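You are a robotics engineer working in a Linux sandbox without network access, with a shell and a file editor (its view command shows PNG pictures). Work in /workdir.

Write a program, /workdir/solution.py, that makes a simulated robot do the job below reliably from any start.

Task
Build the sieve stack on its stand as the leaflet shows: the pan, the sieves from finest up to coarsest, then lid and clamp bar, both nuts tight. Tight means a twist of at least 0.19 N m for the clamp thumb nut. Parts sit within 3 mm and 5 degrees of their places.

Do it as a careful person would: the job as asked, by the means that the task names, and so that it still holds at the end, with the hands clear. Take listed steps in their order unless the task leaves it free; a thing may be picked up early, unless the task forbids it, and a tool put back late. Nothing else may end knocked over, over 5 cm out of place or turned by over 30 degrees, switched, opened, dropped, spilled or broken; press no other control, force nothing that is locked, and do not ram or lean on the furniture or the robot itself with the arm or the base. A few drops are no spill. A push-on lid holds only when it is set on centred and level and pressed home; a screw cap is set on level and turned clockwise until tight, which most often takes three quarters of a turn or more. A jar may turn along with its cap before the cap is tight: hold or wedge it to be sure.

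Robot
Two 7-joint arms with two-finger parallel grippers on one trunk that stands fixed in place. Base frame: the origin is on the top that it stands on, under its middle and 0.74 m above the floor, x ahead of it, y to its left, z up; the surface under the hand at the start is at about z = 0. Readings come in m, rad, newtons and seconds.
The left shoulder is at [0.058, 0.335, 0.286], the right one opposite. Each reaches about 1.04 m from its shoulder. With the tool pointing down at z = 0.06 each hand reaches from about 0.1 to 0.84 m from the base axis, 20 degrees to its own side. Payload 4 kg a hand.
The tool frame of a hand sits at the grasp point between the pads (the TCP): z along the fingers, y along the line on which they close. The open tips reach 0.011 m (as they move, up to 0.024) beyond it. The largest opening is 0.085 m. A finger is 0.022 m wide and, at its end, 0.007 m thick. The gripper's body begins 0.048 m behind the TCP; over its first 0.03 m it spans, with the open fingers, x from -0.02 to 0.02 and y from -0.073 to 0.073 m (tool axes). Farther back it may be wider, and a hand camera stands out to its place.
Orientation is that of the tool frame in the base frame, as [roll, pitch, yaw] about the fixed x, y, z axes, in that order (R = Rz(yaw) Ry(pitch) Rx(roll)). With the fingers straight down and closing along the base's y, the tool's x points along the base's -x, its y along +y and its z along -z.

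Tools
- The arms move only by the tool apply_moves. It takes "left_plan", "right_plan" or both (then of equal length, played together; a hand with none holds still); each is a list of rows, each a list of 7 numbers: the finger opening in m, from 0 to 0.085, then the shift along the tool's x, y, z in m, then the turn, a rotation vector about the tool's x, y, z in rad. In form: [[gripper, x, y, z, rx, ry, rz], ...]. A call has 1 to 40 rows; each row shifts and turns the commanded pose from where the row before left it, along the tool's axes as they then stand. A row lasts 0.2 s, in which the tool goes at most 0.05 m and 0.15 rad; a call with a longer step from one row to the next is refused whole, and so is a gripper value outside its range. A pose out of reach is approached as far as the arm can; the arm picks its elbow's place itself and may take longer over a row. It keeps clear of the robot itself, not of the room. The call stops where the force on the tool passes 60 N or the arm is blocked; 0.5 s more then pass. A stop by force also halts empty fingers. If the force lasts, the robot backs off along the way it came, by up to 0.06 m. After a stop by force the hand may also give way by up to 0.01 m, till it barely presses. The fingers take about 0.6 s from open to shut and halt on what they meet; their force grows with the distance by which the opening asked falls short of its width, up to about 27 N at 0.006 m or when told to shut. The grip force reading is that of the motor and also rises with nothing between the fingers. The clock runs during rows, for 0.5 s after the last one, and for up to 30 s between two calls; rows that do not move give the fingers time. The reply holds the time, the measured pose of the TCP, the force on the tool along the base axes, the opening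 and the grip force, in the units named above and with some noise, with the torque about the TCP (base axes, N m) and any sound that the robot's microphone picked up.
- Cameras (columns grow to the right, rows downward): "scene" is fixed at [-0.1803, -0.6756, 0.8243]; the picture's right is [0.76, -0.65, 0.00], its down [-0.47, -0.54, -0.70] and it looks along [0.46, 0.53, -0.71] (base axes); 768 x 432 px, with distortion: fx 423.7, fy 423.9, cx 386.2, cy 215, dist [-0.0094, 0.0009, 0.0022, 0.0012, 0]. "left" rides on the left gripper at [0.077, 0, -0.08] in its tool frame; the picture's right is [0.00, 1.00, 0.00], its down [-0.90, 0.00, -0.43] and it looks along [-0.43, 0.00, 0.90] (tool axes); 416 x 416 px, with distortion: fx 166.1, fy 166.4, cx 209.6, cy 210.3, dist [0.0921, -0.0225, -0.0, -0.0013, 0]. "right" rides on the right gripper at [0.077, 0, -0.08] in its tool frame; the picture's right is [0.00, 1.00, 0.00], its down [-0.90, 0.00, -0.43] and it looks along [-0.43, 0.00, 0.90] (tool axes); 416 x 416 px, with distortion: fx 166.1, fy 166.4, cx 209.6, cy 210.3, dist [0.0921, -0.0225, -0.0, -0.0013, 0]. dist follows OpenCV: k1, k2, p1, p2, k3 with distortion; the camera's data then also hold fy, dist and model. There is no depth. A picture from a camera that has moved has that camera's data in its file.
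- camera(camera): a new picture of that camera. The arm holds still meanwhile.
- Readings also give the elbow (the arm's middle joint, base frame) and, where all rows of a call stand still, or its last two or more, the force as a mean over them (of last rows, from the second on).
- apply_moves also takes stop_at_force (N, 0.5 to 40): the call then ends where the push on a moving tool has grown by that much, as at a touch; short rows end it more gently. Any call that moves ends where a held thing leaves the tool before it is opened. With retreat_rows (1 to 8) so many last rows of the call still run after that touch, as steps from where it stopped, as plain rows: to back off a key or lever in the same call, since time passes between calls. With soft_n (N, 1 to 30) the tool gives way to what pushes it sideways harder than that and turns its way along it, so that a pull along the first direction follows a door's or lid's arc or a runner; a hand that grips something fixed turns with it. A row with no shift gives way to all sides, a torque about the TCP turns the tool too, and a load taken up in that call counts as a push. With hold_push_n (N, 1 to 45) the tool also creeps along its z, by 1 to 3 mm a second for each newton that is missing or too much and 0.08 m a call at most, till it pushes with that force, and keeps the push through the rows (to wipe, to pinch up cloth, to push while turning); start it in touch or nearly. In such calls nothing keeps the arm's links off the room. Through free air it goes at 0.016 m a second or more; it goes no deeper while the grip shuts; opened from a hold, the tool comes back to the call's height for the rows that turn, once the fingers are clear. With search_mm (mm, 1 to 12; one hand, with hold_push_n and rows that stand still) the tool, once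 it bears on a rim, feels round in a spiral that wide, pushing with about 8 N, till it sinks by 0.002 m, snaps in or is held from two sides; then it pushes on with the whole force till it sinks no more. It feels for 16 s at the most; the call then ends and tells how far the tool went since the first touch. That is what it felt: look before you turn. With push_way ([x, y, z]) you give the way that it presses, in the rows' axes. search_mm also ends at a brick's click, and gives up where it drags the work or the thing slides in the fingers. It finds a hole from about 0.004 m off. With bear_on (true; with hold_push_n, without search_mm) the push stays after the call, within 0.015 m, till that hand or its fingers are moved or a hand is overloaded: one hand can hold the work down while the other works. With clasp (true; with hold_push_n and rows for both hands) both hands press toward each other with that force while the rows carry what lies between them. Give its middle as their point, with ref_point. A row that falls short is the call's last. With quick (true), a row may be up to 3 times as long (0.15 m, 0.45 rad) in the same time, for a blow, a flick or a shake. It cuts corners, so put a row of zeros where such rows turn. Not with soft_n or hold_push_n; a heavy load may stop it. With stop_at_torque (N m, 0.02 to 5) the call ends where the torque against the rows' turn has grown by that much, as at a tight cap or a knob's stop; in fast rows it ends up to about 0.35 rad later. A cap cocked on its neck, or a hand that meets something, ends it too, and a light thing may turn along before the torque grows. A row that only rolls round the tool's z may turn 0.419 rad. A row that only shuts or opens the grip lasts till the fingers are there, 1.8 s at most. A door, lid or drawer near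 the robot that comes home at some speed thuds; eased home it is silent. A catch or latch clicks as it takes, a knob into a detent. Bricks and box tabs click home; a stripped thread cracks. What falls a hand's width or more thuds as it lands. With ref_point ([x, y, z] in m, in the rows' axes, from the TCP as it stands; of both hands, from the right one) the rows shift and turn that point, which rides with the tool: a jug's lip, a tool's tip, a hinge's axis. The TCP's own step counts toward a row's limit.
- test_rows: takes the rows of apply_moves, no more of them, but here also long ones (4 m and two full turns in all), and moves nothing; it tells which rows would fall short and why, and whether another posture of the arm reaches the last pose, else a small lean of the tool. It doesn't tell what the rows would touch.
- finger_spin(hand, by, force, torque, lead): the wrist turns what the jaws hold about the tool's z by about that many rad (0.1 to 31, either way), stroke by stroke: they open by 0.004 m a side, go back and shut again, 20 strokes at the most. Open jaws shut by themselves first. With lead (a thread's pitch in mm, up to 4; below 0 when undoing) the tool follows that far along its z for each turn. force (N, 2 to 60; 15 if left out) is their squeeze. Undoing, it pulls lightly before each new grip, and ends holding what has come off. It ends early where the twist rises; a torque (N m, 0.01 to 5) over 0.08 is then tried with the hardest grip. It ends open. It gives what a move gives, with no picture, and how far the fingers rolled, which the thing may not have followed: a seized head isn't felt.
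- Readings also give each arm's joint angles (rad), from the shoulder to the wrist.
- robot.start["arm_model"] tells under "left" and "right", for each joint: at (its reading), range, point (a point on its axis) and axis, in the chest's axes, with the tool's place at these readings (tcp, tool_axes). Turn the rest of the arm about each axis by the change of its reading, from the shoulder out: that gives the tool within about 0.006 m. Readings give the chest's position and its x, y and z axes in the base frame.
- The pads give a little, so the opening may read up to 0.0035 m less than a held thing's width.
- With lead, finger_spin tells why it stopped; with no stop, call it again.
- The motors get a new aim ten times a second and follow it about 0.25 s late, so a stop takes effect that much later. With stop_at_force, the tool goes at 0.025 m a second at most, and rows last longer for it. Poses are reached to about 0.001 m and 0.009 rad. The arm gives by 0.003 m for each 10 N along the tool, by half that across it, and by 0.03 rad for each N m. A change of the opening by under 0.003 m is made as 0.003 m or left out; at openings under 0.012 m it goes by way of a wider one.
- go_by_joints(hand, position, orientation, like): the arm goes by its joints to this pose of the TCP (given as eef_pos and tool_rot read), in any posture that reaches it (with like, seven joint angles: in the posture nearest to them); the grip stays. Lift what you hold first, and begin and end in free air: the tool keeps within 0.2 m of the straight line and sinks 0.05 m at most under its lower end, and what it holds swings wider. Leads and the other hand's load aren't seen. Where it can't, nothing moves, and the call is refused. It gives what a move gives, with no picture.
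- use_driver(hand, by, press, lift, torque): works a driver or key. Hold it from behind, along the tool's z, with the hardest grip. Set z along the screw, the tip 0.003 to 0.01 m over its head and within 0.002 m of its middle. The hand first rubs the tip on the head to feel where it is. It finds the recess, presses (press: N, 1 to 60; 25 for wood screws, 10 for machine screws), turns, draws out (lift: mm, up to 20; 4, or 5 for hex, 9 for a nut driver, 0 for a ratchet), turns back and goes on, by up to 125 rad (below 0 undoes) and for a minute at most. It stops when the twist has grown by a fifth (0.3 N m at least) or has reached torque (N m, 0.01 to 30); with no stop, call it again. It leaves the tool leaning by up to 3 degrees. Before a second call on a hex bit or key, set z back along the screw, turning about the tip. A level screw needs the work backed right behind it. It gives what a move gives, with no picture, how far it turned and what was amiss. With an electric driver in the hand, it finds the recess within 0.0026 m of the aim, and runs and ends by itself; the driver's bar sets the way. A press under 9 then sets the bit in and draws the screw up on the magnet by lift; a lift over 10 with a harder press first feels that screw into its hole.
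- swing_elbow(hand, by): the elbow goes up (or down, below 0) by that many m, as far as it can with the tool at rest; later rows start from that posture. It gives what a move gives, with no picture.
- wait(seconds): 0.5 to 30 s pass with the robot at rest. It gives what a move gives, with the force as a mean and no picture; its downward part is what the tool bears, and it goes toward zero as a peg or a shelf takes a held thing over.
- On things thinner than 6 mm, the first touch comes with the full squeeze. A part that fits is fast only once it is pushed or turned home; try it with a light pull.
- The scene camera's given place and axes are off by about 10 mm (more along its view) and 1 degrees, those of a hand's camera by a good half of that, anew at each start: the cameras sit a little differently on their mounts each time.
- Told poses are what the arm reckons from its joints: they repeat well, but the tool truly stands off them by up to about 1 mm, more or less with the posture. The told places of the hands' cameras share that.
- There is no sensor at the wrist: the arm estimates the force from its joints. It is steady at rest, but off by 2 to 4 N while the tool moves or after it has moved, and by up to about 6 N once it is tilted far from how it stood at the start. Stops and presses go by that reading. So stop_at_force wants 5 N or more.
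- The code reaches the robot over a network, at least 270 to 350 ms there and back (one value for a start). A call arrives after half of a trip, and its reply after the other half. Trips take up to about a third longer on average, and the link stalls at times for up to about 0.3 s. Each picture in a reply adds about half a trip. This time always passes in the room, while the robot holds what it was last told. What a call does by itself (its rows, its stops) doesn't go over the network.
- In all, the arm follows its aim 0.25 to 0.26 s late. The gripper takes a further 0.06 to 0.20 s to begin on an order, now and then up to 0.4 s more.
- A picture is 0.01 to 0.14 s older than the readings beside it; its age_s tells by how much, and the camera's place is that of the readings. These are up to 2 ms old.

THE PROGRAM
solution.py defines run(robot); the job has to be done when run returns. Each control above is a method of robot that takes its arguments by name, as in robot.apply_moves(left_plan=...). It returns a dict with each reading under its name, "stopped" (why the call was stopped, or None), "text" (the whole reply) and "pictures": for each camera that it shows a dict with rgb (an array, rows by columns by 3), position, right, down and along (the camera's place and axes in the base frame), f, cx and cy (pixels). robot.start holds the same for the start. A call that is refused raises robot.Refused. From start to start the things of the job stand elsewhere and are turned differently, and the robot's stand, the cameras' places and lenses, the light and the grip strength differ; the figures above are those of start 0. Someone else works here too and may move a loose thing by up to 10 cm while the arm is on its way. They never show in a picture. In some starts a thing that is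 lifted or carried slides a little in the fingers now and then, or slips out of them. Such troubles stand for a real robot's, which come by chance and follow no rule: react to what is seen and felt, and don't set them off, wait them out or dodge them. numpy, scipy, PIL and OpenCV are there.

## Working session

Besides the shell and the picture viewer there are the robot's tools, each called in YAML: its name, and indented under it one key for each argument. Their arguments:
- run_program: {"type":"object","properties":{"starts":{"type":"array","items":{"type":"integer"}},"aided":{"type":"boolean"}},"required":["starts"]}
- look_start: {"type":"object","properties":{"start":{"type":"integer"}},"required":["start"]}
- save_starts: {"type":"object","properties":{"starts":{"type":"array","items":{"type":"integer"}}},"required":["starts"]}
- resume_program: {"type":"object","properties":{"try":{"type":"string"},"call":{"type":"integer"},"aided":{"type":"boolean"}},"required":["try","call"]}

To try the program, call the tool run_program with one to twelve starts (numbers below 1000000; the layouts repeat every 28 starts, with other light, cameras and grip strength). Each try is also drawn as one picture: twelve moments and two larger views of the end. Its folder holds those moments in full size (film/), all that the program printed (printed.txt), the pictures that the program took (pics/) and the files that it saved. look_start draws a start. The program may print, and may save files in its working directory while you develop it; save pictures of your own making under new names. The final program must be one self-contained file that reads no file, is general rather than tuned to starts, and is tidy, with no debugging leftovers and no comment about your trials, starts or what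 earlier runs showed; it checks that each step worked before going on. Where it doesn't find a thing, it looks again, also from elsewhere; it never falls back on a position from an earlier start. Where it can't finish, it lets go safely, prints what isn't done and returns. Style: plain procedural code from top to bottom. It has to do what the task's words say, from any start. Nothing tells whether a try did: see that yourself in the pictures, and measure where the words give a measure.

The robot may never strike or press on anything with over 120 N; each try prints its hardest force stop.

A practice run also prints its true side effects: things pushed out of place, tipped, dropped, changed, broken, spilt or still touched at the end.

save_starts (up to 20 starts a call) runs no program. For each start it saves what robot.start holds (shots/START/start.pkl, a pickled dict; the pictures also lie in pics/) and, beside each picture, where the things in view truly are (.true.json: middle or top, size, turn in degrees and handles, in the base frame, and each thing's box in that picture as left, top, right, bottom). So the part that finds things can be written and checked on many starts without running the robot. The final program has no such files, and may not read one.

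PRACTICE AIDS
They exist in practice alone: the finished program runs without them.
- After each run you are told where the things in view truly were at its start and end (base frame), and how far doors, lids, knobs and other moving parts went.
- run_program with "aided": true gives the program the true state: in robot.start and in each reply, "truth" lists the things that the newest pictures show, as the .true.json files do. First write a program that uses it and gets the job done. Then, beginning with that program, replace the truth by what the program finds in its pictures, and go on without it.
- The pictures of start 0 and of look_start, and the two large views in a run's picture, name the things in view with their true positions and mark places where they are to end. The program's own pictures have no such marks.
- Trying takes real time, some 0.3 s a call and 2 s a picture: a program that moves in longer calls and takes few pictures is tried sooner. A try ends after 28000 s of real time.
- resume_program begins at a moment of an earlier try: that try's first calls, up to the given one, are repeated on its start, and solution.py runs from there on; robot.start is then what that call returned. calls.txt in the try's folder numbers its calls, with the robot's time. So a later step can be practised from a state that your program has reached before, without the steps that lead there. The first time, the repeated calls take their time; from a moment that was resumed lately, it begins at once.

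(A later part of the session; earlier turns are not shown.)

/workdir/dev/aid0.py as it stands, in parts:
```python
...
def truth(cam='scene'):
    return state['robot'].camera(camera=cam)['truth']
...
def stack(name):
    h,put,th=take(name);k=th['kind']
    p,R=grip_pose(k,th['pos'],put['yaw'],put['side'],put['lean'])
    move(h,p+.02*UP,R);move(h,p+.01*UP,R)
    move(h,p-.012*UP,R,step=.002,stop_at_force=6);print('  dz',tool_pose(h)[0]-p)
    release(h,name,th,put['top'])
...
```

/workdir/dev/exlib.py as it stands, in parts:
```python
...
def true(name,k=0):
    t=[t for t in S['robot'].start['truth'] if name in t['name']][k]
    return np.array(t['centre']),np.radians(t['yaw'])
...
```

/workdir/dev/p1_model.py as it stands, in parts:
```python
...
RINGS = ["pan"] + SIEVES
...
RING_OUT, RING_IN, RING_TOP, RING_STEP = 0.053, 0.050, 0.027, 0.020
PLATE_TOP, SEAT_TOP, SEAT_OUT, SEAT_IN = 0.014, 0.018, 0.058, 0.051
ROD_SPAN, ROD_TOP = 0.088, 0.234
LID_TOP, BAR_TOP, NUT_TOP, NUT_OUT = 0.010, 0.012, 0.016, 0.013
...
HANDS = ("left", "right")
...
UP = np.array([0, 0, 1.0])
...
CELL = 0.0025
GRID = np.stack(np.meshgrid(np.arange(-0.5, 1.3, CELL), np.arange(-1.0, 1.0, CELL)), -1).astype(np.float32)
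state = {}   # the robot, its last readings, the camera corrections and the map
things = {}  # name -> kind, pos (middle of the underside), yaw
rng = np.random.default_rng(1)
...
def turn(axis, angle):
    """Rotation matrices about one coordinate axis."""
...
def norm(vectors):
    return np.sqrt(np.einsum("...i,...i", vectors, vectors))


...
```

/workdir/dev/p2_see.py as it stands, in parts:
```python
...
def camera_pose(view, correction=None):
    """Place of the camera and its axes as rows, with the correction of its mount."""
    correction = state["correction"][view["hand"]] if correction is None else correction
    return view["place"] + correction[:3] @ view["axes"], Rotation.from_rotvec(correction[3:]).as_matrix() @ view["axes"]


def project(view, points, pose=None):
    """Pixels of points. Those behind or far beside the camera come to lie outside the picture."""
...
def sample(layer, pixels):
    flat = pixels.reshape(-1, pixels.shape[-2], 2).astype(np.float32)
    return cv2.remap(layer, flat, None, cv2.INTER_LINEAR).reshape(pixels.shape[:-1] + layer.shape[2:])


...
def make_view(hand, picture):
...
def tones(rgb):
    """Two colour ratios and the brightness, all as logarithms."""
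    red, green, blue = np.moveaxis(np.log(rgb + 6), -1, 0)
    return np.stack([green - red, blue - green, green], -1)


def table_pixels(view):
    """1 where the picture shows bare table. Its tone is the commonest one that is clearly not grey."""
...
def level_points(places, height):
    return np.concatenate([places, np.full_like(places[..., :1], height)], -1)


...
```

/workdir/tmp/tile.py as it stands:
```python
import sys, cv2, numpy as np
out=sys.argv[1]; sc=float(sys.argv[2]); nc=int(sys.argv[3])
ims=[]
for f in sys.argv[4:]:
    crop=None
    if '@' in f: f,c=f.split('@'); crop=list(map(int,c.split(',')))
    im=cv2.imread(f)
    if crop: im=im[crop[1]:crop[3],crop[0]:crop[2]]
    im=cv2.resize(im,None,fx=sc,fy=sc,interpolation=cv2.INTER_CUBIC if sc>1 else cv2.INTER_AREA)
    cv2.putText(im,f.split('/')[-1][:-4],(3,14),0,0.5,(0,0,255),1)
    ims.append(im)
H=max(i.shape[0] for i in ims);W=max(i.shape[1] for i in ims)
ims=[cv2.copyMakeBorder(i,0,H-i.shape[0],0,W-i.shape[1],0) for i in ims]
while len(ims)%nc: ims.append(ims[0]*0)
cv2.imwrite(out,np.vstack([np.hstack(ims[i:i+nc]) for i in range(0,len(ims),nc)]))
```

run_program:
  starts: [1,14,17,11]
  aided: true

```text
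start 1: the program ran to its end; ended at 132 s after 53 calls; force stops 0; side effects: none; picture: runs/012_start1/film.png
truly, at the start (base frame, m): sieve stand middle [0.336, 0.114, 0.117], turned 89.0 degrees; receiver pan middle [0.861, 0.034, 0.014], turned 156.0 degrees; small test sieve middle [0.216, -0.106, 0.014], turned 60.0 degrees; small test sieve middle [0.714, 0.079, 0.014], turned -1.0 degrees; small test sieve middle [-0.003, -0.149, 0.014], turned -9.0 degrees; small test sieve middle [0.525, -0.153, 0.014], turned 2.0 degrees; small test sieve middle [0.013, 0.166, 0.014], turned -20.0 degrees; small test sieve middle [0.676, -0.191, 0.014], turned 3.0 degrees; small test sieve middle [0.188, 0.096, 0.014], turned 0.0 degrees; small test sieve middle [0.522, 0.07, 0.014], turned -13.0 degrees; sieve lid middle [-0.157, -0.075, 0.016], turned -76.0 degrees; clamp bar middle [0.337, -0.152, 0.006], turned 83.0 degrees; clamp thumb nut middle [0.434, -0.105, 0.008], turned -34.0 degrees; clamp thumb nut middle [0.184, -0.268, 0.008], turned -28.0 degrees; leaflet middle [0.675, 0.287, 0.133], turned -9.0 degrees
truly, at the end (base frame, m): sieve stand middle [0.336, 0.114, 0.117], turned 89.0 degrees; receiver pan middle [0.861, 0.034, 0.014], turned 156.0 degrees; small test sieve middle [0.216, -0.106, 0.014], turned 60.0 degrees; small test sieve middle [0.714, 0.079, 0.014], turned -1.0 degrees; small test sieve middle [-0.003, -0.149, 0.014], turned -9.0 degrees; small test sieve middle [0.525, -0.153, 0.014], turned 2.0 degrees; small test sieve middle [0.013, 0.166, 0.014], turned -20.0 degrees; small test sieve middle [0.676, -0.191, 0.014], turned 3.0 degrees; small test sieve middle [0.188, 0.096, 0.014], turned 0.0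 degrees; small test sieve middle [0.522, 0.07, 0.014], turned -13.0 degrees; sieve lid middle [-0.157, -0.075, 0.016], turned -76.0 degrees; clamp bar middle [0.337, -0.152, 0.006], turned 83.0 degrees; clamp thumb nut middle [0.434, -0.105, 0.008], turned -34.0 degrees; clamp thumb nut middle [0.184, -0.268, 0.008], turned -28.0 degrees
0 679 326 left [ 0.86  0.26 -0.34  1.36 -0.04  1.58  1.94] 22.3 0.3
1 530 139 left [ 1.04  0.19 -0.09  1.55 -0.31  1.53  1.96] 25.0 0.2
2 531 173 right [ 0.23  0.8  -0.04  0.43  0.07  1.65 -0.16] 35.4 0.2
3 454 129 left [ 0.23  0.61 -0.1   0.92  0.22  1.56 -1.25] 48.6 0.2
4 331 169 right [ 1.79  0.63  0.    0.78 -0.06  1.7   0.95] 61.3 0.2
5 240 71 right [ 1.71  0.66  0.18  0.8  -0.37  1.72  1.67] 65.2 0.2
6 180 41 right [ 0.79  0.23 -0.04  1.68 -0.45  1.63  2.32] 72.2 0.2
7 170 39 right [ 0.3   0.22 -0.5   1.57 -0.16  1.51  2.04] 75.3 0.2
8 161 59 left [ 1.77  0.61 -0.02  0.68 -0.04  1.78  0.73] 92.0 0.5
9 140 52 right [ 0.33  0.54 -0.05  1.1   0.39  1.44 -1.44] 106.0 0.2
10 91 36 right [ 1.07  0.65 -0.12  0.86 -0.1   1.65  1.64] 118.7 0.2
11 72 16 right [ 1.17  0.7   0.13  0.76 -0.25  1.59  1.07] 122.3 0.2
12 90 23 left [ 1.74  0.68 -0.03  0.52 -0.22  1.56  0.55] 124.7 0.2
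13 62 23 right [ 0.65  0.25 -0.13  1.59 -0.34  1.63  2.29] 131.2 0.2

start 14: the program ran to its end; ended at 123 s after 55 calls; force stops 0; side effects: none; picture: runs/012_start14/film.png
truly, at the start (base frame, m): sieve stand middle [0.45, 0.222, 0.117], turned 2.0 degrees; receiver pan middle [0.416, -0.335, 0.014], turned -2.0 degrees; small test sieve middle [0.238, 0.297, 0.014], turned -178.0 degrees; small test sieve middle [0.42, -0.172, 0.014], turned 174.0 degrees; small test sieve middle [0.136, 0.563, 0.014], turned -108.0 degrees; small test sieve middle [0.244, 0.017, 0.014], turned -105.0 degrees; small test sieve middle [0.5, 0.547, 0.014], turned -76.0 degrees; small test sieve middle [0.262, -0.175, 0.014], turned -121.0 degrees; small test sieve middle [0.376, 0.367, 0.014], turned -92.0 degrees; small test sieve middle [0.467, 0.072, 0.014], turned -93.0 degrees; sieve lid middle [0.284, 0.662, 0.016], turned -3.0 degrees; clamp bar middle [0.111, -0.039, 0.006], turned 77.0 degrees; clamp thumb nut middle [0.265, 0.158, 0.008], turned -33.0 degrees; clamp thumb nut middle [0.176, 0.148, 0.008], turned 146.0 degrees; leaflet middle [0.643, -0.129, 0.133], turned -92.0 degrees
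truly, at the end (base frame, m): sieve stand middle [0.45, 0.222, 0.117], turned 2.0 degrees; receiver pan middle [0.416, -0.335, 0.014], turned -2.0 degrees; small test sieve middle [0.238, 0.297, 0.014], turned -178.0 degrees; small test sieve middle [0.42, -0.172, 0.014], turned 174.0 degrees; small test sieve middle [0.136, 0.563, 0.014], turned -108.0 degrees; small test sieve middle [0.244, 0.017, 0.014], turned -105.0 degrees; small test sieve middle [0.5, 0.547, 0.014], turned -76.0 degrees; small test sieve middle [0.262, -0.175, 0.014], turned -121.0 degrees; small test sieve middle [0.376, 0.367, 0.014], turned -92.0 degrees; small test sieve middle [0.467, 0.072, 0.014], turned -93.0 degrees; sieve lid middle [0.284, 0.662, 0.016], turned -3.0 degrees; clamp bar middle [0.111, -0.039, 0.006], turned 77.0 degrees; clamp thumb nut middle [0.265, 0.158, 0.008], turned -33.0 degrees; clamp thumb nut middle [0.176, 0.148, 0.008], turned 146.0 degrees; leaflet middle [0.643, -0.129, 0.133], turned -92.0 degrees
0 679 186 right [ 0.61  0.37 -0.26  1.44 -0.38  1.47  1.86] 5.2 0.2
1 680 157 right [0.34 0.36 0.01 1.08 0.01 1.69 2.05] 8.9 0.2
2 572 169 left [ 0.45  0.19  1.34  1.4  -0.01  1.72 -1.71] 26.9 0.2
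3 433 102 right [ 0.27  0.19  0.    1.64 -0.3   1.67  2.45] 31.0 0.2
4 373 106 left [ 0.09  0.37  0.43  1.31  0.19  1.29 -1.08] 36.4 0.2
5 277 79 right [ 0.02  0.29  0.04  1.18 -0.04  1.67  1.76] 40.3 0.2
6 221 80 right [ 0.79  0.23 -0.04  1.68 -0.45  1.63  2.32] 45.4 0.2
7 193 44 right [ 0.3   0.22 -0.5   1.57 -0.16  1.51  2.04] 48.6 0.2
8 183 56 left [ 0.36  0.18  1.64  1.74  0.08  1.43 -1.64] 56.2 0.2
9 144 38 left [ 1.29  0.31 -0.28  1.09  0.    1.78 -1.21] 70.7 0.2
10 137 41 left [-0.42  0.38  0.31  1.36 -0.65  1.17  1.21] 96.8 0.4
11 103 36 right [ 0.42  0.81  0.12  0.4  -0.06  1.89 -0.63] 107.5 0.3
12 74 28 left [-0.02  0.01 -0.86  1.95 -0.64  1.08  1.55] 113.7 0.2
13 72 42 left [ 1.66  0.17  0.26  1.44 -0.18  1.49  1.26] 121.8 0.2

start 17: the program ran to its end; ended at 129 s after 46 calls; force stops 0; side effects: none; picture: runs/012_start17/film.png
truly, at the start (base frame, m): sieve stand middle [0.397, -0.059, 0.117], turned -94.0 degrees; receiver pan middle [0.172, -0.556, 0.014], turned -56.0 degrees; small test sieve middle [0.238, 0.166, 0.014], turned 58.0 degrees; small test sieve middle [0.443, -0.405, 0.014], turned -85.0 degrees; small test sieve middle [0.197, 0.345, 0.014], turned -84.0 degrees; small test sieve middle [0.091, -0.197, 0.014], turned -9.0 degrees; small test sieve middle [0.529, 0.276, 0.014], turned 151.0 degrees; small test sieve middle [0.258, -0.371, 0.014], turned -93.0 degrees; small test sieve middle [0.395, 0.126, 0.014], turned -89.0 degrees; small test sieve middle [0.413, -0.253, 0.014], turned -107.0 degrees; sieve lid middle [0.417, 0.449, 0.016], turned 156.0 degrees; clamp bar middle [0.262, -0.041, 0.006], turned -83.0 degrees; clamp thumb nut middle [0.14, 0.027, 0.008], turned -109.0 degrees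; clamp thumb nut middle [0.239, -0.183, 0.008], turned -67.0 degrees; leaflet middle [0.66, -0.34, 0.133], turned -97.0 degrees
truly, at the end (base frame, m): sieve stand middle [0.397, -0.059, 0.117], turned -94.0 degrees; receiver pan middle [0.172, -0.556, 0.014], turned -56.0 degrees; small test sieve middle [0.238, 0.166, 0.014], turned 58.0 degrees; small test sieve middle [0.443, -0.405, 0.014], turned -85.0 degrees; small test sieve middle [0.197, 0.345, 0.014], turned -84.0 degrees; small test sieve middle [0.091, -0.197, 0.014], turned -9.0 degrees; small test sieve middle [0.529, 0.276, 0.014], turned 151.0 degrees; small test sieve middle [0.258, -0.371, 0.014], turned -93.0 degrees; small test sieve middle [0.395, 0.126, 0.014], turned -89.0 degrees; small test sieve middle [0.413, -0.253, 0.014], turned -107.0 degrees; sieve lid middle [0.417, 0.449, 0.016], turned 156.0 degrees; clamp bar middle [0.262, -0.041, 0.006], turned -83.0 degrees; clamp thumb nut middle [0.14, 0.027, 0.008], turned -109.0 degrees; clamp thumb nut middle [0.239, -0.183, 0.008], turned -67.0 degrees
0 716 209 left [ 0.86  0.26 -0.34  1.36 -0.04  1.58  1.94] 6.8 0.2
1 646 146 left [ 0.31  0.36 -0.02  1.14  0.11  1.59 -1.08] 19.2 0.2
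2 563 175 right [ 0.92  0.1   1.19  1.59  0.04  1.54 -1.78] 36.5 0.2
3 503 170 right [ 0.29  0.24  0.45  1.52 -0.08  1.04 -0.06] 44.5 0.2
4 400 121 right [ 0.79  0.35 -0.02  1.49 -0.54  1.39  1.79] 52.6 0.2
5 318 110 left [ 1.09 -0.16  0.86  1.9   0.31  1.51 -2.28] 59.1 0.2
6 265 69 right [ 0.33  0.33  0.84  1.38 -0.17  1.28 -0.29] 68.0 0.2
7 193 50 right [ 0.39  0.08  1.25  1.45  0.09  1.67 -1.6 ] 73.7 0.2
8 181 49 left [ 1.91  0.23  0.67  1.44 -0.36  1.53  1.63] 88.8 0.2
9 163 51 left [ 0.67 -0.07  0.86  1.81  0.27  1.73 -2.59] 104.7 0.2
10 117 42 right [ 0.47 -0.03  1.11  1.62  0.31  1.69 -2.06] 107.8 0.2
11 81 39 left [ 0.67  0.27  0.47  1.47  0.27  1.28 -1.25] 113.4 0.2
12 69 30 left [ 0.74  0.12 -0.68  1.63 -0.06  1.28  0.84] 122.3 0.2
13 66 25 left [ 0.54 -0.13  0.    1.74 -0.24  1.58  1.78] 127.9 0.3

start 11: the program ran to its end; ended at 98 s after 43 calls; force stops 0; side effects: none; picture: runs/012_start11/film.png
truly, at the start (base frame, m): sieve stand middle [0.461, 0.07, 0.117], turned 4.0 degrees; receiver pan middle [0.96, -0.065, 0.014], turned -148.0 degrees; small test sieve middle [0.386, -0.218, 0.014], turned 173.0 degrees; small test sieve middle [0.782, 0.018, 0.014], turned -12.0 degrees; small test sieve middle [0.066, -0.152, 0.014], turned -56.0 degrees; small test sieve middle [0.553, -0.229, 0.014], turned -179.0 degrees; small test sieve middle [0.127, 0.023, 0.014], turned 4.0 degrees; small test sieve middle [0.736, -0.181, 0.014], turned 114.0 degrees; small test sieve middle [0.262, 0.038, 0.014], turned 3.0 degrees; small test sieve middle [0.648, 0.04, 0.014], turned 0.0 degrees; sieve lid middle [-0.018, 0.163, 0.016], turned -109.0 degrees; clamp bar middle [0.469, -0.048, 0.006], turned -3.0 degrees; clamp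 thumb nut middle [0.232, -0.232, 0.008], turned -32.0 degrees; clamp thumb nut middle [0.274, -0.161, 0.008], turned -110.0 degrees; leaflet middle [0.808, 0.267, 0.133], turned 3.0 degrees
truly, at the end (base frame, m): sieve stand middle [0.461, 0.07, 0.117], turned 4.0 degrees; receiver pan middle [0.96, -0.065, 0.014], turned -148.0 degrees; small test sieve middle [0.386, -0.218, 0.014], turned 173.0 degrees; small test sieve middle [0.782, 0.018, 0.014], turned -12.0 degrees; small test sieve middle [0.066, -0.152, 0.014], turned -56.0 degrees; small test sieve middle [0.553, -0.229, 0.014], turned -179.0 degrees; small test sieve middle [0.127, 0.023, 0.014], turned 4.0 degrees; small test sieve middle [0.736, -0.181, 0.014], turned 114.0 degrees; small test sieve middle [0.262, 0.038, 0.014], turned 3.0 degrees; small test sieve middle [0.648, 0.04, 0.014], turned 0.0 degrees; sieve lid middle [-0.018, 0.163, 0.016], turned -109.0 degrees; clamp bar middle [0.469, -0.048, 0.006], turned -3.0 degrees; clamp thumb nut middle [0.232, -0.232, 0.008], turned -32.0 degrees; clamp thumb nut middle [0.274, -0.161, 0.008], turned -110.0 degrees; leaflet middle [0.808, 0.267, 0.133], turned 3.0 degrees
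0 690 218 left [ 0.86  0.26 -0.34  1.36 -0.04  1.58  1.94] 7.0 0.2
1 646 144 left [ 1.04  0.19 -0.09  1.55 -0.31  1.53  1.96] 9.6 0.2
2 636 243 right [ 0.23  0.8  -0.04  0.43  0.07  1.65 -0.16] 20.1 0.2
3 540 142 left [ 0.23  0.61 -0.1   0.92  0.22  1.56 -1.25] 33.1 0.2
4 501 122 left [ 0.17  0.76  0.12  0.44  0.03  1.74 -0.5 ] 37.0 0.2
5 421 133 left [ 0.06 -0.09 -1.34  1.7  -0.19  1.51  2.  ] 47.6 0.2
6 377 84 left [ 0.03 -0.1  -1.22  1.69 -0.44  1.26  1.03] 52.0 0.2
7 324 67 right [ 0.35  0.52  0.02  1.09  0.46  1.5  -1.52] 58.7 0.2
8 253 69 left [ 0.05  0.68 -0.17  0.91  0.28  1.07 -0.36] 65.5 0.2
9 193 80 right [ 1.33  0.15  0.04  1.66 -0.39  1.13  1.13] 75.9 0.2
10 171 46 right [ 0.98  0.16 -0.23  1.44 -0.19  1.36  0.91] 78.5 0.2
11 165 53 right [ 1.92  0.44  0.29  1.16 -0.22  1.35  0.43] 83.7 0.2
12 133 45 right [-0.24 -0.23 -1.19  1.8  -0.31  1.57  2.58] 94.7 0.2
13 130 24 right [-0.09  0.11 -0.75  1.42 -0.08  1.77  2.29] 97.7 0.2
```

```bash
cd /workdir; python tmp/tile.py tmp/a.png 0.55 4 runs/01[2-5]*/map.png; ls -l --time-style=full-iso runs/01[2-5]*/solution.py runs/01[2-5]*/printed.txt | awk '{print $7,$9}'
```

```text
20:35:57.978133250 runs/012_start1/printed.txt
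20:34:49.674211835 runs/012_start1/solution.py
20:35:43.662132646 runs/012_start11/printed.txt
20:34:50.675900031 runs/012_start11/solution.py
20:35:56.162133173 runs/012_start14/printed.txt
20:34:50.677033402 runs/012_start14/solution.py
20:35:56.666133194 runs/012_start17/printed.txt
20:34:50.803158822 runs/012_start17/solution.py
```

View /workdir/tmp/a.png

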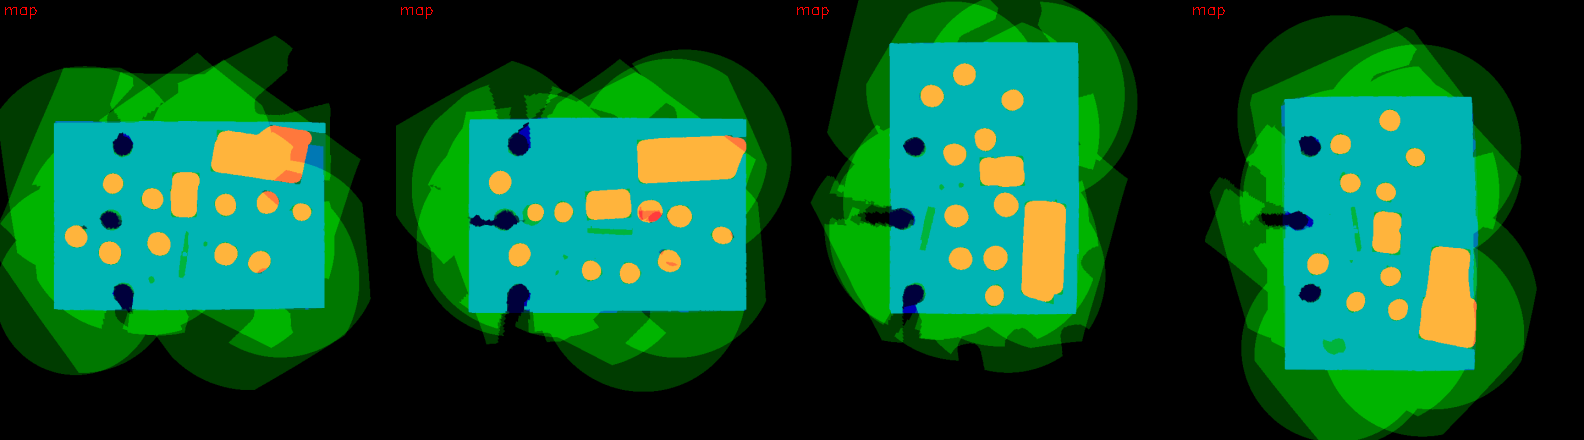

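```bash
cd /workdir
cat > tmp/truth.py <<'E'
import json,pickle,numpy as np,itertools
SIEVES = ["purple", "yellow", "blue", "orange", "black", "green", "white", "red"]
out={}
for s in range(28):
    L=[json.load(open(f'shots/{s}/pics/000_{c}.true.json'))['things'] for c in ('scene','left','right')]
    seqs=[[tuple(t['centre']) for t in T if 'test sieve' in t['name']] for T in L]
    al=sorted(set(sum(seqs,[])))
    ok=[p for p in itertools.permutations(al) if all([x for x in p if x in q]==q for q in seqs)]
    D={}
    if len(ok)!=1 or len(al)!=8: print(s,len(al),len(ok))
    for n,c in zip(SIEVES,ok[0]): D[n]=(np.array(c[:2]),0)
    nuts=sorted(set(tuple(t['centre']) for T in L for t in T if 'nut' in t['name']))
    for n,c in zip(('first nut','second nut'),nuts): D[n]=(np.array(c[:2]),0)
    for T in L:
        for t in T:
            for n in ('pan','lid','bar','stand','leaflet'):
                if t['name'].endswith(n): D[n]=(np.array(t['centre'][:2]),np.radians(t['yaw']))
    if len(D)!=15: print(s,'missing',len(D),[n for n in ('pan','lid','bar','stand','leaflet','second nut') if n not in D])
    out[s]=D
pickle.dump(out,open('tmp/truth.pkl','wb'))
E
python tmp/truth.py
cat > dev/p3_find.py <<'E'


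# ------------------------------------------------------------------ finding the parts

def circle(radius, height, count=48):
    return turn(2, np.arange(count) * 2 * np.pi / count) @ [radius, 0, height]


def colour_tensor(rgb, blur):
    """Products xx, xy, yy of the colour gradient."""
    smooth = cv2.GaussianBlur(rgb, (0, 0), blur)
    dx, dy = (cv2.Scharr(smooth, cv2.CV_32F, *order) / 32 for order in ((1, 0), (0, 1)))
    return np.stack([np.einsum("ijk,ijk->ij", a, b) for a, b in ((dx, dx), (dx, dy), (dy, dy))], -1)


def peaks(score, least, spacing):
    top = cv2.dilate(score, np.ones((int(spacing / CELL),) * 2))
    return np.argwhere((score >= top) & (score > least))


def round_sightings(view, places, height):
    """Middles of the ring-sized circles at a height."""
    pixels = project(view, level_points(places, height))
    xx, xy, yy = np.moveaxis(colour_tensor(sample(np.log(view["rgb"] + 30), pixels), 0.7), -1, 0)
    weight = cv2.erode(sample(view["open"], pixels), np.ones((3, 3))) / (xx + yy + 0.0006)
    x, y = np.meshgrid(*[np.arange(-26, 27) * CELL] * 2)
    band = np.exp(-0.5 * ((np.hypot(x, y) - RING_OUT) / 0.0022) ** 2)
    band /= band.sum()
    twice = 2 * np.arctan2(y, x)
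    score = (cv2.filter2D(weight * (xx - yy), -1, band * np.cos(twice), borderType=cv2.BORDER_CONSTANT)
             + cv2.filter2D(weight * 2 * xy, -1, band * np.sin(twice), borderType=cv2.BORDER_CONSTANT))
    return [(places[i, j], score[i, j]) for i, j in peaks(score, 0.3, 0.12)]
E
cat > tmp/data.py <<'E'
exec(open('dev/p1_model.py').read());exec(open('dev/p2_see.py').read());exec(open('dev/p3_find.py').read())
import pickle,glob,time,sys
np.set_printoptions(precision=3,suppress=True,linewidth=170)
TRUTH=pickle.load(open('tmp/truth.pkl','rb'))
def reset():
    things.clear()
    state.update(mount={},table_tone={},correction={h:np.zeros(6) for h in HANDS},held=None,opening={h:.085 for h in HANDS},bare=np.zeros(GRID.shape[:2],bool),looks=np.zeros(GRID.shape[:2],int))
def start_views(S=range(28)):
    for s in S:
        st=pickle.load(open(f'shots/{s}/start.pkl','rb'));reset();state['reading']=st
        for h in HANDS: yield s,make_view(h,st['pictures'][h])
def run_views(pat):
    for d in sorted(glob.glob(pat)):
        s=int(d.split('start')[1].split('/')[0])%28;reset()
        for h,r,p,t in pickle.load(open(d,'rb')):
            state['reading']=r;v=make_view(h,p);v['truth']=t;yield s,v
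E
cat > tmp/t3.py <<'E'
exec(open('tmp/data.py').read())
import itertools
hit=[];false=[];miss=[];crops={}
t0=time.time();n=0
for s,v in itertools.chain(start_views(),run_views('runs/012*/views.pkl')):
    n+=1
    S=round_sightings(v,GRID,RING_TOP);used=set()
    for name in RINGS+['lid','stand']:
        if name not in TRUTH[s]: continue
        c=TRUTH[s][name][0];P=circle(.053,.027)+[*c,0];vis=sample(v['open'],project(v,P)).mean();d=norm(np.r_[c,0]-v['place'])
        m=[i for i,(p,sc) in enumerate(S) if norm(p-c)<.035];used|=set(m)
        if vis>.9 and d<.7:
            if m: hit.append((name,S[m[0]][1],norm(S[m[0]][0]-c)))
            else: miss.append((s,name,round(d,2)))
    false+=[(s,p,round(float(sc),2)) for i,(p,sc) in enumerate(S) if i not in used]
print((time.time()-t0)/n)
for name in RINGS+['lid','stand']:
    a=np.array([h[1:] for h in hit if h[0]==name]);print(name,len(a),np.percentile(a[:,0],[0,10,50]),np.percentile(a[:,1],[50,100]))
print(miss);print(len(false),sorted([f[2] for f in false])[-15:])
E
python tmp/t3.py
```

```text
18 missing 14 ['lid']
0.09514687458674113
pan 30 [0.77  0.796 0.899] [0.007 0.028]
purple 21 [0.755 0.809 0.851] [0.004 0.015]
yellow 34 [0.891 0.92  0.943] [0.005 0.016]
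blue 25 [0.701 0.769 0.832] [0.009 0.027]
orange 38 [0.856 0.878 0.922] [0.007 0.017]
black 34 [0.742 0.83  0.872] [0.007 0.029]
green 27 [0.735 0.765 0.86 ] [0.009 0.034]
white 43 [0.683 0.827 0.899] [0.006 0.023]
red 46 [0.702 0.8   0.919] [0.006 0.015]
lid 20 [0.732 0.821 0.895] [0.01  0.028]
stand 69 [0.774 0.798 0.922] [0.007 0.02 ]
[(14, 'blue', np.float64(0.66))]
388 [0.55, 0.56, 0.58, 0.6, 0.6, 0.65, 0.66, 0.72, 0.72, 0.73, 0.73, 0.79, 0.8, 0.81, 0.82]
```

```bash
cd /workdir; cat > dev/p3_find.py <<'E'


# ------------------------------------------------------------------ fitting outlines to a picture

def circle(radius, height, count=48, at=0.0, faces=0):
    """Edge points as rows: place, direction, and the way that they must face the camera to be seen (or zeros)."""
    out = turn(2, np.arange(count) * 2 * np.pi / count)[..., 0]
    return np.hstack([radius * out + [at, 0, height], np.cross(UP, out), faces * out])


def rectangle(half_x, half_y, height):
    corners = np.array([[1, 1, 1], [-1, 1, 1], [-1, -1, 1], [1, -1, 1]]) * [half_x, half_y, height]
    sides = [np.linspace(a, b, int(norm(b - a) / 0.006) + 2)[1:-1] for a, b in zip(corners, np.roll(corners, 1, 0))]
    return np.vstack([np.hstack([side, np.tile((side[1] - side[0]) / 0.006, (len(side), 1)), 0 * side]) for side in sides])


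def at_both_rods(radius, height, count):
    return np.vstack([circle(radius, height, count, at) for at in (ROD_SPAN, -ROD_SPAN)])


# Per kind: the edges that place it exactly, and further ones that only help to tell it from a near miss.
EDGES = {
    "ring": (np.vstack([circle(RING_OUT, RING_TOP, 72), circle(RING_IN, RING_TOP, 72)]),
             np.vstack([circle(RING_IN, 0.007, 72, faces=-1), circle(RING_OUT, 0.006, 72, faces=1)])),
    "lid": (circle(RING_OUT, LID_TOP, 96), circle(0.011, 0.032, 24)),
    "nut": (np.vstack([circle(NUT_OUT, NUT_TOP, 36), circle(0.0045, NUT_TOP, 24)]), circle(NUT_OUT, 0, 24, faces=1)),
    "bar": (np.vstack([rectangle(0.104, 0.018, BAR_TOP), at_both_rods(0.0046, BAR_TOP, 16), circle(0.012, BAR_TOP, 20)]),
            np.zeros((0, 9))),
    "stand": (np.vstack([circle(SEAT_OUT, SEAT_TOP, 60), circle(SEAT_IN, SEAT_TOP, 60), rectangle(0.105, 0.07, PLATE_TOP)]),
              at_both_rods(0.008, 0.02, 12)),
    "rods": (at_both_rods(0.004, ROD_TOP, 24), np.zeros((0, 9)))}


def edge_field(rgb, blur=0.6):
    """The colour gradient as a vector at twice its angle, and its square."""
    smooth = cv2.GaussianBlur(rgb, (0, 0), blur)
    dx, dy = (cv2.Scharr(smooth, cv2.CV_32F, *order) / 32 for order in ((1, 0), (0, 1)))
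    xx, xy, yy = (np.einsum("ijk,ijk->ij", a, b) for a, b in ((dx, dx), (dx, dy), (dy, dy)))
    return np.stack([xx - yy, 2 * xy], -1), (xx + yy)[..., None]


def edge_layer(view, scale):
    """Edges to score a fit on: widened and alike in weight at a coarse scale (px), sharp at a fine one."""
    layers = view.setdefault("edges", {})
    scale = max(scale, 0.75)
    if scale not in layers:
        field, square = edge_field(cv2.resize(view["rgb"], None, fx=2, fy=2, interpolation=cv2.INTER_CUBIC), 1.0)
        field *= cv2.resize(view["open"], None, fx=2, fy=2)[..., None]
        layers[scale] = (0.2 * field / (square + 4) ** 0.7 if scale < 1 else
                         cv2.GaussianBlur(field / (square + 12), (0, 0), 0.5 * scale))
    return layers[scale]


def fit(view, kind, pos, axes, play):
    """Shifts and turns a kind's edges onto the picture's. Each row of play is a likely shift and turn (base axes).

    Returns the place, the axes, how well the edges match (up to 1) and the share of them that is in view."""
    camera, play = camera_pose(view), np.array(play, float)
    total = np.zeros(len(play))
    for scale in (12, 12, 6, 3, 1.5, 0.7, 0.35, 0.17, 0.08):
        edges = np.vstack(EDGES[kind]) if scale > 1 else EDGES[kind][0]
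        arms, along, faces = (edges[:, k:k + 3] @ axes.T for k in (0, 3, 6))
        keep = np.einsum("ij,ij->i", faces, camera[0] - pos - arms) >= 0
        arms, along = arms[keep], along[keep]
        pixels = project(view, pos + arms, camera)
        seen = sample(view["open"], pixels) > 0.5
        if seen.mean() < 0.15:
            return pos, axes, 0.0, seen.mean()
        tangent = project(view, pos + arms + 1e-4 * along, camera) - pixels
        angle = np.arctan2(tangent[:, 0], -tangent[:, 1])
        shifts = (project(view, pos + arms + 0.01 * (play[:, None, :3] + np.cross(play[:, None, 3:], arms)), camera) - pixels) * 100
        across = (shifts[..., 0] * np.cos(angle) + shifts[..., 1] * np.sin(angle))[:, seen]
        spread = np.linalg.cholesky(np.linalg.inv(across @ across.T / seen.sum() / (0.6 * scale) ** 2 + np.eye(len(play))))
        trials = rng.normal(size=(60 * len(play) ** 2, len(play))) @ spread.T
        trials[0] = 0
        moved = 2 * (pixels + (trials @ shifts.reshape(len(play), -1)).reshape(len(trials), -1, 2)) + 0.5
        wanted = np.c_[np.cos(2 * angle), np.sin(2 * angle)].astype(np.float32).ravel() / seen.sum()
        score = sample(edge_layer(view, scale), moved).reshape(len(trials), -1) @ wanted
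        step = trials[np.argmax(score - 0.003 * norm(total + trials) ** 2)]
        total += step
        pos, axes = pos + step @ play[:, :3], Rotation.from_rotvec(step @ play[:, 3:]).as_matrix() @ axes
    return pos, axes, float(sample(edge_layer(view, 1.5), moved[:1]).ravel() @ wanted), seen.mean()


def level_play(shift, yaw=0.0, height=0.0):
    rows = np.diag([shift, shift, height, 0, 0, yaw])
    return rows[rows.any(1)]


# ------------------------------------------------------------------ finding the parts

def peaks(score, least, spacing):
    return np.argwhere((score >= cv2.dilate(score, np.ones((int(spacing / CELL),) * 2))) & (score > least))


def correlate(layer, kernel):
    return cv2.filter2D(layer, -1, kernel.astype(np.float32), borderType=cv2.BORDER_CONSTANT)


def round_places(view, places):
    """Middles of the ring-sized circles in a picture."""
    pixels = project(view, level_points(places, 0.02))
    field, square = edge_field(sample(np.log(view["rgb"] + 30), pixels))
    field *= cv2.erode(sample(view["open"], pixels), np.ones((3, 3)))[..., None] / (square + 0.0006)
    x, y = np.meshgrid(*[np.arange(-26, 27) * CELL] * 2)
    band = np.exp(-0.5 * ((np.hypot(x, y) - RING_OUT) / 0.0022) ** 2)
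    band, twice = band / band.sum(), 2 * np.arctan2(y, x)
    score = correlate(field[..., 0], band * np.cos(twice)) + correlate(field[..., 1], band * np.sin(twice))
    return [places[i, j] for i, j in peaks(score, 0.42, 0.12)]
E
cat > tmp/t3.py <<'E'
exec(open('tmp/data.py').read())
import itertools
out=[];t0=time.time();n=0
for s,v in itertools.chain(start_views(),run_views('runs/012*/views.pkl')):
    n+=1
    T=table_pixels(v);tone=tones(v['rgb'])-v['table_tone']
    for p in round_places(v,GRID):
        d=norm(np.r_[p,0]-v['place'])
        if d>.75: continue
        pos,ax,q,seen=fit(v,'ring',np.r_[p,0.],np.eye(3),level_play(.012))
        name=min(TRUTH[s],key=lambda k:norm(TRUTH[s][k][0]-pos[:2]));e=norm(TRUTH[s][name][0]-pos[:2])
        P=lambda r,z,n=48:project(v,circle(r,z,n)[:,:3]+pos)
        op=sample(v['open'],P(.07,.01));around=sample(T,P(.07,.01)).sum()/max(op.sum(),1)
        if e>.04: name='false'
        t=np.arange(-.075,.075,.0015);X,Y=np.meshgrid(t,t);crop=sample(v['rgb'],project(v,np.stack([X+pos[0],Y+pos[1],0*X+.027],-1)))
        out.append(dict(s=s,name=name,e=e,q=q,seen=seen,around=around,d=d,crop=crop,pos=pos,cam=v['place'],tt=v['table_tone']))
print((time.time()-t0)/n)
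pickle.dump(out,open('tmp/rings.pkl','wb'))
for name in RINGS+['lid','stand','false']:
    a=np.array([[o['e'],o['q'],o['around']] for o in out if o['name']==name and o['seen']>.8]);print(name,len(a),np.percentile(a[:,0],[50,90,100]),np.percentile(a[:,1],[0,10,50,100]),np.percentile(a[:,2],[0,10,50,100]))
rows=[]
for name in RINGS+['lid','stand','false']:
    L=[o for o in out if o['name']==name and o['seen']>.8];L.sort(key=lambda o:-o['e']);L=(L[:4]+L[4::max(1,(len(L)-4)//12)])[:16]
    rows.append(np.hstack([o['crop'] for o in L]+[np.zeros((100,100,3))]*(16-len(L))))
cv2.imwrite('tmp/a.png',np.vstack(rows).clip(0,255).astype(np.uint8)[...,::-1])
E
python tmp/t3.py
```

```text
0.3229286511739095
pan 36 [0.008 0.018 0.029] [0.565 0.747 0.847 0.923] [0.701 0.711 0.951 1.   ]
purple 26 [0.005 0.012 0.016] [0.741 0.8   0.835 0.894] [0.768 0.796 1.    1.   ]
yellow 38 [0.006 0.01  0.016] [0.826 0.878 0.919 0.961] [0.703 0.81  1.    1.   ]
blue 27 [0.007 0.011 0.017] [0.745 0.792 0.846 0.923] [0.671 0.796 1.    1.   ]
orange 40 [0.008 0.013 0.019] [0.779 0.869 0.907 0.947] [0.651 0.716 0.923 1.   ]
black 38 [0.006 0.009 0.012] [0.737 0.836 0.868 0.929] [0.984 1.    1.    1.   ]
green 33 [0.008 0.015 0.036] [0.653 0.696 0.83  0.89 ] [0.695 0.722 1.    1.   ]
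white 49 [0.007 0.011 0.016] [0.665 0.766 0.866 0.92 ] [0.689 0.824 1.    1.   ]
red 53 [0.006 0.012 0.019] [0.723 0.79  0.871 0.941] [0.66  0.703 0.944 1.   ]
lid 26 [0.011 0.023 0.028] [0.715 0.779 0.911 0.96 ] [0.606 0.963 1.    1.   ]
stand 71 [0.006 0.012 0.019] [0.581 0.703 0.845 0.922] [0.    0.044 0.089 0.238]
false 29 [0.301 0.399 0.471] [0.255 0.275 0.363 0.588] [0.    0.    0.    0.568]
```

View /workdir/tmp/a.png

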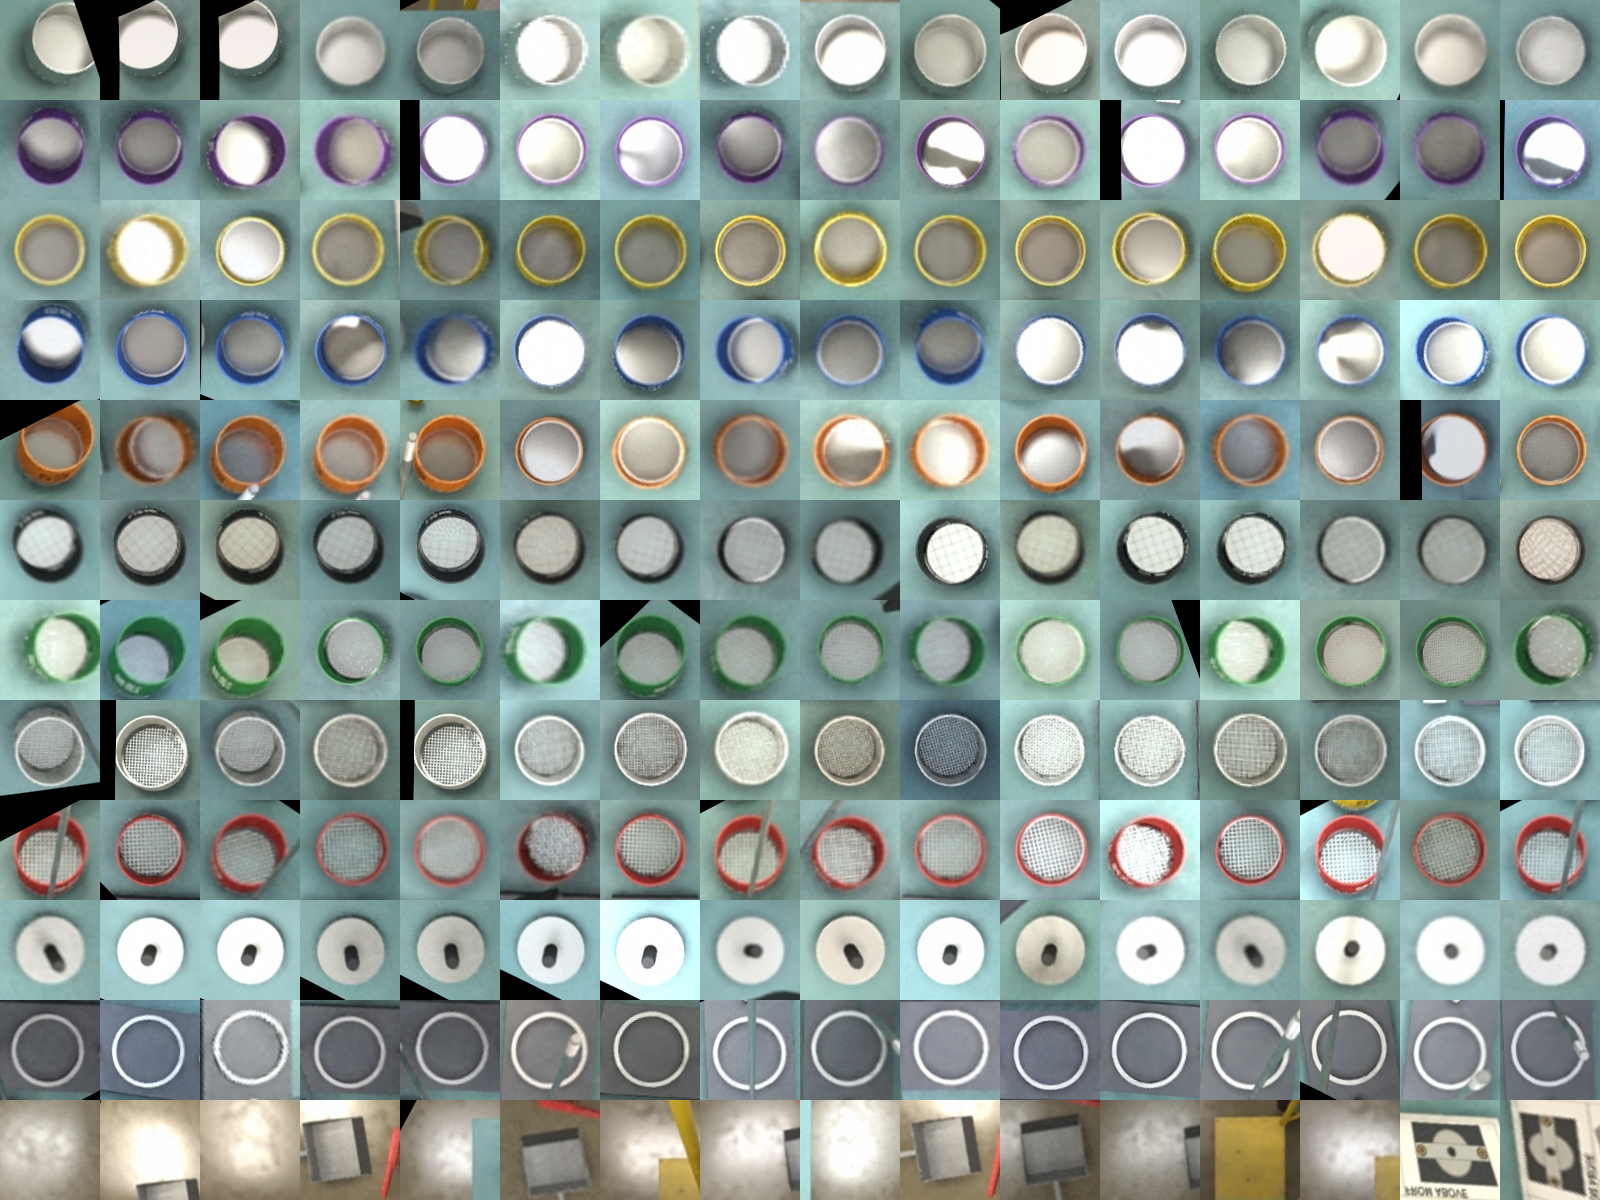

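```bash
cd /workdir; python - <<'E'
s=open('dev/p3_find.py').read()
s=s.replace("for scale in (12, 12, 6, 3, 1.5, 0.7, 0.35, 0.17, 0.08):","for scale, blur in ((16, 5), (8, 2.5), (4, 1.5), (2, 1), (1, 0), (0.5, 0), (0.25, 0), (0.1, 0)):")
s=s.replace("if scale > 1 else EDGES","if blur else EDGES")
s=s.replace("size=(60 * len(play) ** 2, len(play))","size=((400 if blur else 80) * len(play), len(play))")
s=s.replace("sample(edge_layer(view, scale), moved)","sample(edge_layer(view, blur), moved)").replace("edge_layer(view, 1.5)","edge_layer(view, 1)")
a=s.index('def edge_layer');b=s.index('def fit(')
s=s[:a]+'''def edge_layer(view, blur):
    """Edges at double size to score a fit on: widened and alike in weight with a blur, sharp without."""
    if "edges" not in view:
        field, square = edge_field(cv2.resize(view["rgb"], None, fx=2, fy=2, interpolation=cv2.INTER_CUBIC), 1.0)
        field *= cv2.resize(view["open"], None, fx=2, fy=2)[..., None]
        view["edges"] = {0: 0.2 * field / (square + 4) ** 0.7, 1: field / (square + 12)}
    if blur not in view["edges"]:
        view["edges"][blur] = cv2.GaussianBlur(view["edges"][1], (0, 0), blur)
    return view["edges"][blur]


'''+s[b:]
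open('dev/p3_find.py','w').write(s)
s=open('tmp/t3.py').read()
s=s.replace("        out.append(dict(","""        E=np.vstack([circle(.0515,.027),circle(.05,.021,faces=-1),circle(.053,.021,faces=1)]);way=v['place']-pos-E[:,:3];way/=norm(way)[:,None]
        E=E[(np.einsum('ij,ij->i',E[:,6:],way)>.25)|~E[:,6:].any(1)];px=project(v,E[:,:3]+pos);ok=sample(v['open'],px)>.5
        col=np.median(sample(tone,px)[ok],0)
        I=sample(tone,project(v,np.stack([X+pos[0],Y+pos[1],0*X+.012],-1)));r=np.hypot(X,Y);g=I[...,2]
        tex=np.median(abs(g-cv2.GaussianBlur(g,(0,0),2))[r<.03]);knob=np.median(g[(r>.02)&(r<.04)])-np.percentile(g[r<.015],20);inner=np.median(I[r<.03],0)
        out.append(dict(col=col,tex=tex,knob=knob,inner=inner,""")
s=s[:s.index('rows=[]')]+'''
print()
for name in RINGS+['lid','stand']:
    L=[o for o in out if o['name']==name and o['seen']>.8];pc=lambda f:np.percentile([f(o) for o in L],[0,10,50,90,100]).round(2)
    print(name,'a',pc(lambda o:o['col'][0]),'b',pc(lambda o:o['col'][1]),'g',pc(lambda o:o['col'][2]),'knob',pc(lambda o:o['knob']))
for name in ('pan','white'):
    L=sorted([o for o in out if o['name']==name and o['seen']>.8],key=lambda o:o['d']);print(name,[(round(float(o['d']),2),int(o['tex']*1000),int(100*o['inner'][0])) for o in L])
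'''
open('tmp/t3.py','w').write(s)
E
python tmp/t3.py
```

```text
0.2077664852142334
pan 36 [0.008 0.018 0.029] [0.572 0.772 0.87  0.952] [0.699 0.711 0.951 1.   ]
purple 26 [0.005 0.012 0.016] [0.751 0.817 0.856 0.919] [0.767 0.797 1.    1.   ]
yellow 38 [0.006 0.01  0.016] [0.842 0.899 0.928 0.976] [0.701 0.784 1.    1.   ]
blue 27 [0.007 0.011 0.017] [0.757 0.801 0.86  0.937] [0.67  0.796 1.    1.   ]
orange 38 [0.008 0.012 0.017] [0.859 0.886 0.921 0.95 ] [0.652 0.715 0.927 1.   ]
black 38 [0.006 0.01  0.012] [0.741 0.835 0.891 0.948] [0.985 1.    1.    1.   ]
green 33 [0.008 0.015 0.036] [0.665 0.706 0.844 0.922] [0.694 0.722 1.    1.   ]
white 49 [0.007 0.011 0.016] [0.681 0.806 0.889 0.962] [0.69  0.824 1.    1.   ]
red 53 [0.006 0.012 0.019] [0.736 0.802 0.886 0.95 ] [0.661 0.703 0.944 1.   ]
lid 26 [0.011 0.022 0.028] [0.732 0.78  0.95  0.977] [0.608 0.968 1.    1.   ]
stand 72 [0.007 0.015 0.02 ] [0.586 0.705 0.861 0.948] [0.    0.045 0.104 0.237]
false 29 [0.301 0.4   0.471] [0.259 0.282 0.365 0.596] [0.    0.    0.    0.464]

pan a [-0.22 -0.21 -0.18 -0.09 -0.03] b [-0.03 -0.03 -0.02  0.    0.  ] g [-0.22 -0.15  0.02  0.15  0.29] knob [-0.06 -0.06 -0.04  0.    0.  ]
purple a [-0.46 -0.44 -0.36 -0.31 -0.27] b [0.17 0.24 0.3  0.42 0.44] g [-0.76 -0.69 -0.36 -0.15 -0.05] knob [-0.17 -0.08 -0.02  0.02  0.53]
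yellow a [-0.34 -0.3  -0.26 -0.22 -0.18] b [-0.81 -0.66 -0.48 -0.37 -0.28] g [-0.18 -0.16  0.14  0.29  0.37] knob [-0.06 -0.05 -0.04  0.    0.01]
blue a [-0.09 -0.07  0.07  0.11  0.12] b [0.16 0.2  0.31 0.41 0.42] g [-0.69 -0.57 -0.33 -0.1   0.07] knob [-0.08 -0.06  0.    0.02  0.06]
orange a [-0.7  -0.64 -0.53 -0.38 -0.33] b [-0.56 -0.45 -0.35 -0.18 -0.15] g [-0.52 -0.42 -0.25 -0.03  0.09] knob [-0.11 -0.07 -0.04  0.03  0.22]
black a [-0.17 -0.16 -0.11 -0.07 -0.06] b [-0.03 -0.02 -0.01 -0.    0.01] g [-0.96 -0.82 -0.66 -0.35 -0.16] knob [-0.04 -0.03 -0.02  0.    0.01]
green a [-0.01  0.08  0.2   0.29  0.33] b [-0.39 -0.34 -0.27 -0.2  -0.02] g [-0.27 -0.25 -0.12  0.02  0.04] knob [-0.06 -0.05 -0.04 -0.03 -0.02]
white a [-0.24 -0.23 -0.21 -0.19 -0.17] b [-0.05 -0.03 -0.01  0.01  0.03] g [-0.14 -0.06  0.17  0.34  0.49] knob [-0.05 -0.04 -0.02  0.01  0.08]
red a [-1.03 -0.88 -0.72 -0.64 -0.52] b [-0.06 -0.04 -0.03 -0.02 -0.01] g [-0.83 -0.72 -0.49 -0.35 -0.23] knob [-0.08 -0.05 -0.03  0.03  0.27]
lid a [-0.19 -0.19 -0.14 -0.11 -0.07] b [-0.03 -0.03 -0.01  0.02  0.02] g [-0.19 -0.07  0.08  0.22  0.35] knob [0.22 0.81 1.16 1.47 1.54]
stand a [-0.25 -0.24 -0.22 -0.2  -0.19] b [-0.02 -0.    0.01  0.03  0.05] g [-0.26 -0.1   0.12  0.26  0.46] knob [-0.02 -0.01  0.01  0.03  0.08]
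pan [(0.4, 3, -20), (0.4, 3, -22), (0.42, 2, -22), (0.47, 1, -20), (0.47, 1, -17), (0.48, 3, -22), (0.48, 3, -22), (0.48, 2, -20), (0.5, 3, -22), (0.5, 2, -23), (0.5, 2, -24), (0.51, 5, -23), (0.51, 5, -23), (0.52, 3, -22), (0.52, 3, -22), (0.52, 2, -23), (0.52, 1, -22), (0.53, 4, -23), (0.53, 3, -23), (0.53, 1, -16), (0.54, 3, -22), (0.54, 1, -22), (0.58, 1, -22), (0.59, 3, -23), (0.59, 2, -24), (0.6, 2, -25), (0.6, 5, -22), (0.61, 0, -24), (0.62, 0, -19), (0.63, 2, -21), (0.64, 2, -27), (0.65, 2, -23), (0.67, 2, -23), (0.69, 3, -22), (0.74, 2, -21), (0.74, 2, -21)]
white [(0.33, 58, -18), (0.34, 13, -18), (0.35, 81, -18), (0.36, 65, -18), (0.37, 14, -17), (0.37, 14, -17), (0.37, 33, -17), (0.38, 30, -16), (0.38, 43, -17), (0.38, 31, -17), (0.39, 29, -19), (0.4, 11, -17), (0.4, 14, -17), (0.4, 14, -17), (0.4, 111, -19), (0.4, 121, -19), (0.41, 19, -16), (0.41, 16, -17), (0.42, 37, -17), (0.42, 38, -18), (0.43, 27, -18), (0.45, 18, -21), (0.45, 16, -18), (0.45, 13, -19), (0.46, 28, -19), (0.46, 32, -19), (0.47, 40, -18), (0.47, 40, -18), (0.48, 35, -19), (0.49, 28, -18), (0.49, 33, -19), (0.5, 12, -20), (0.5, 14, -18), (0.52, 11, -20), (0.53, 8, -18), (0.53, 6, -18), (0.53, 22, -19), (0.54, 17, -18), (0.54, 6, -18), (0.55, 16, -17), (0.56, 20, -16), (0.57, 21, -16), (0.58, 27, -17), (0.58, 27, -17), (0.58, 17, -19), (0.59, 5, -16), (0.6, 7, -19), (0.61, 17, -16), (0.69, 9, -18)]
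```

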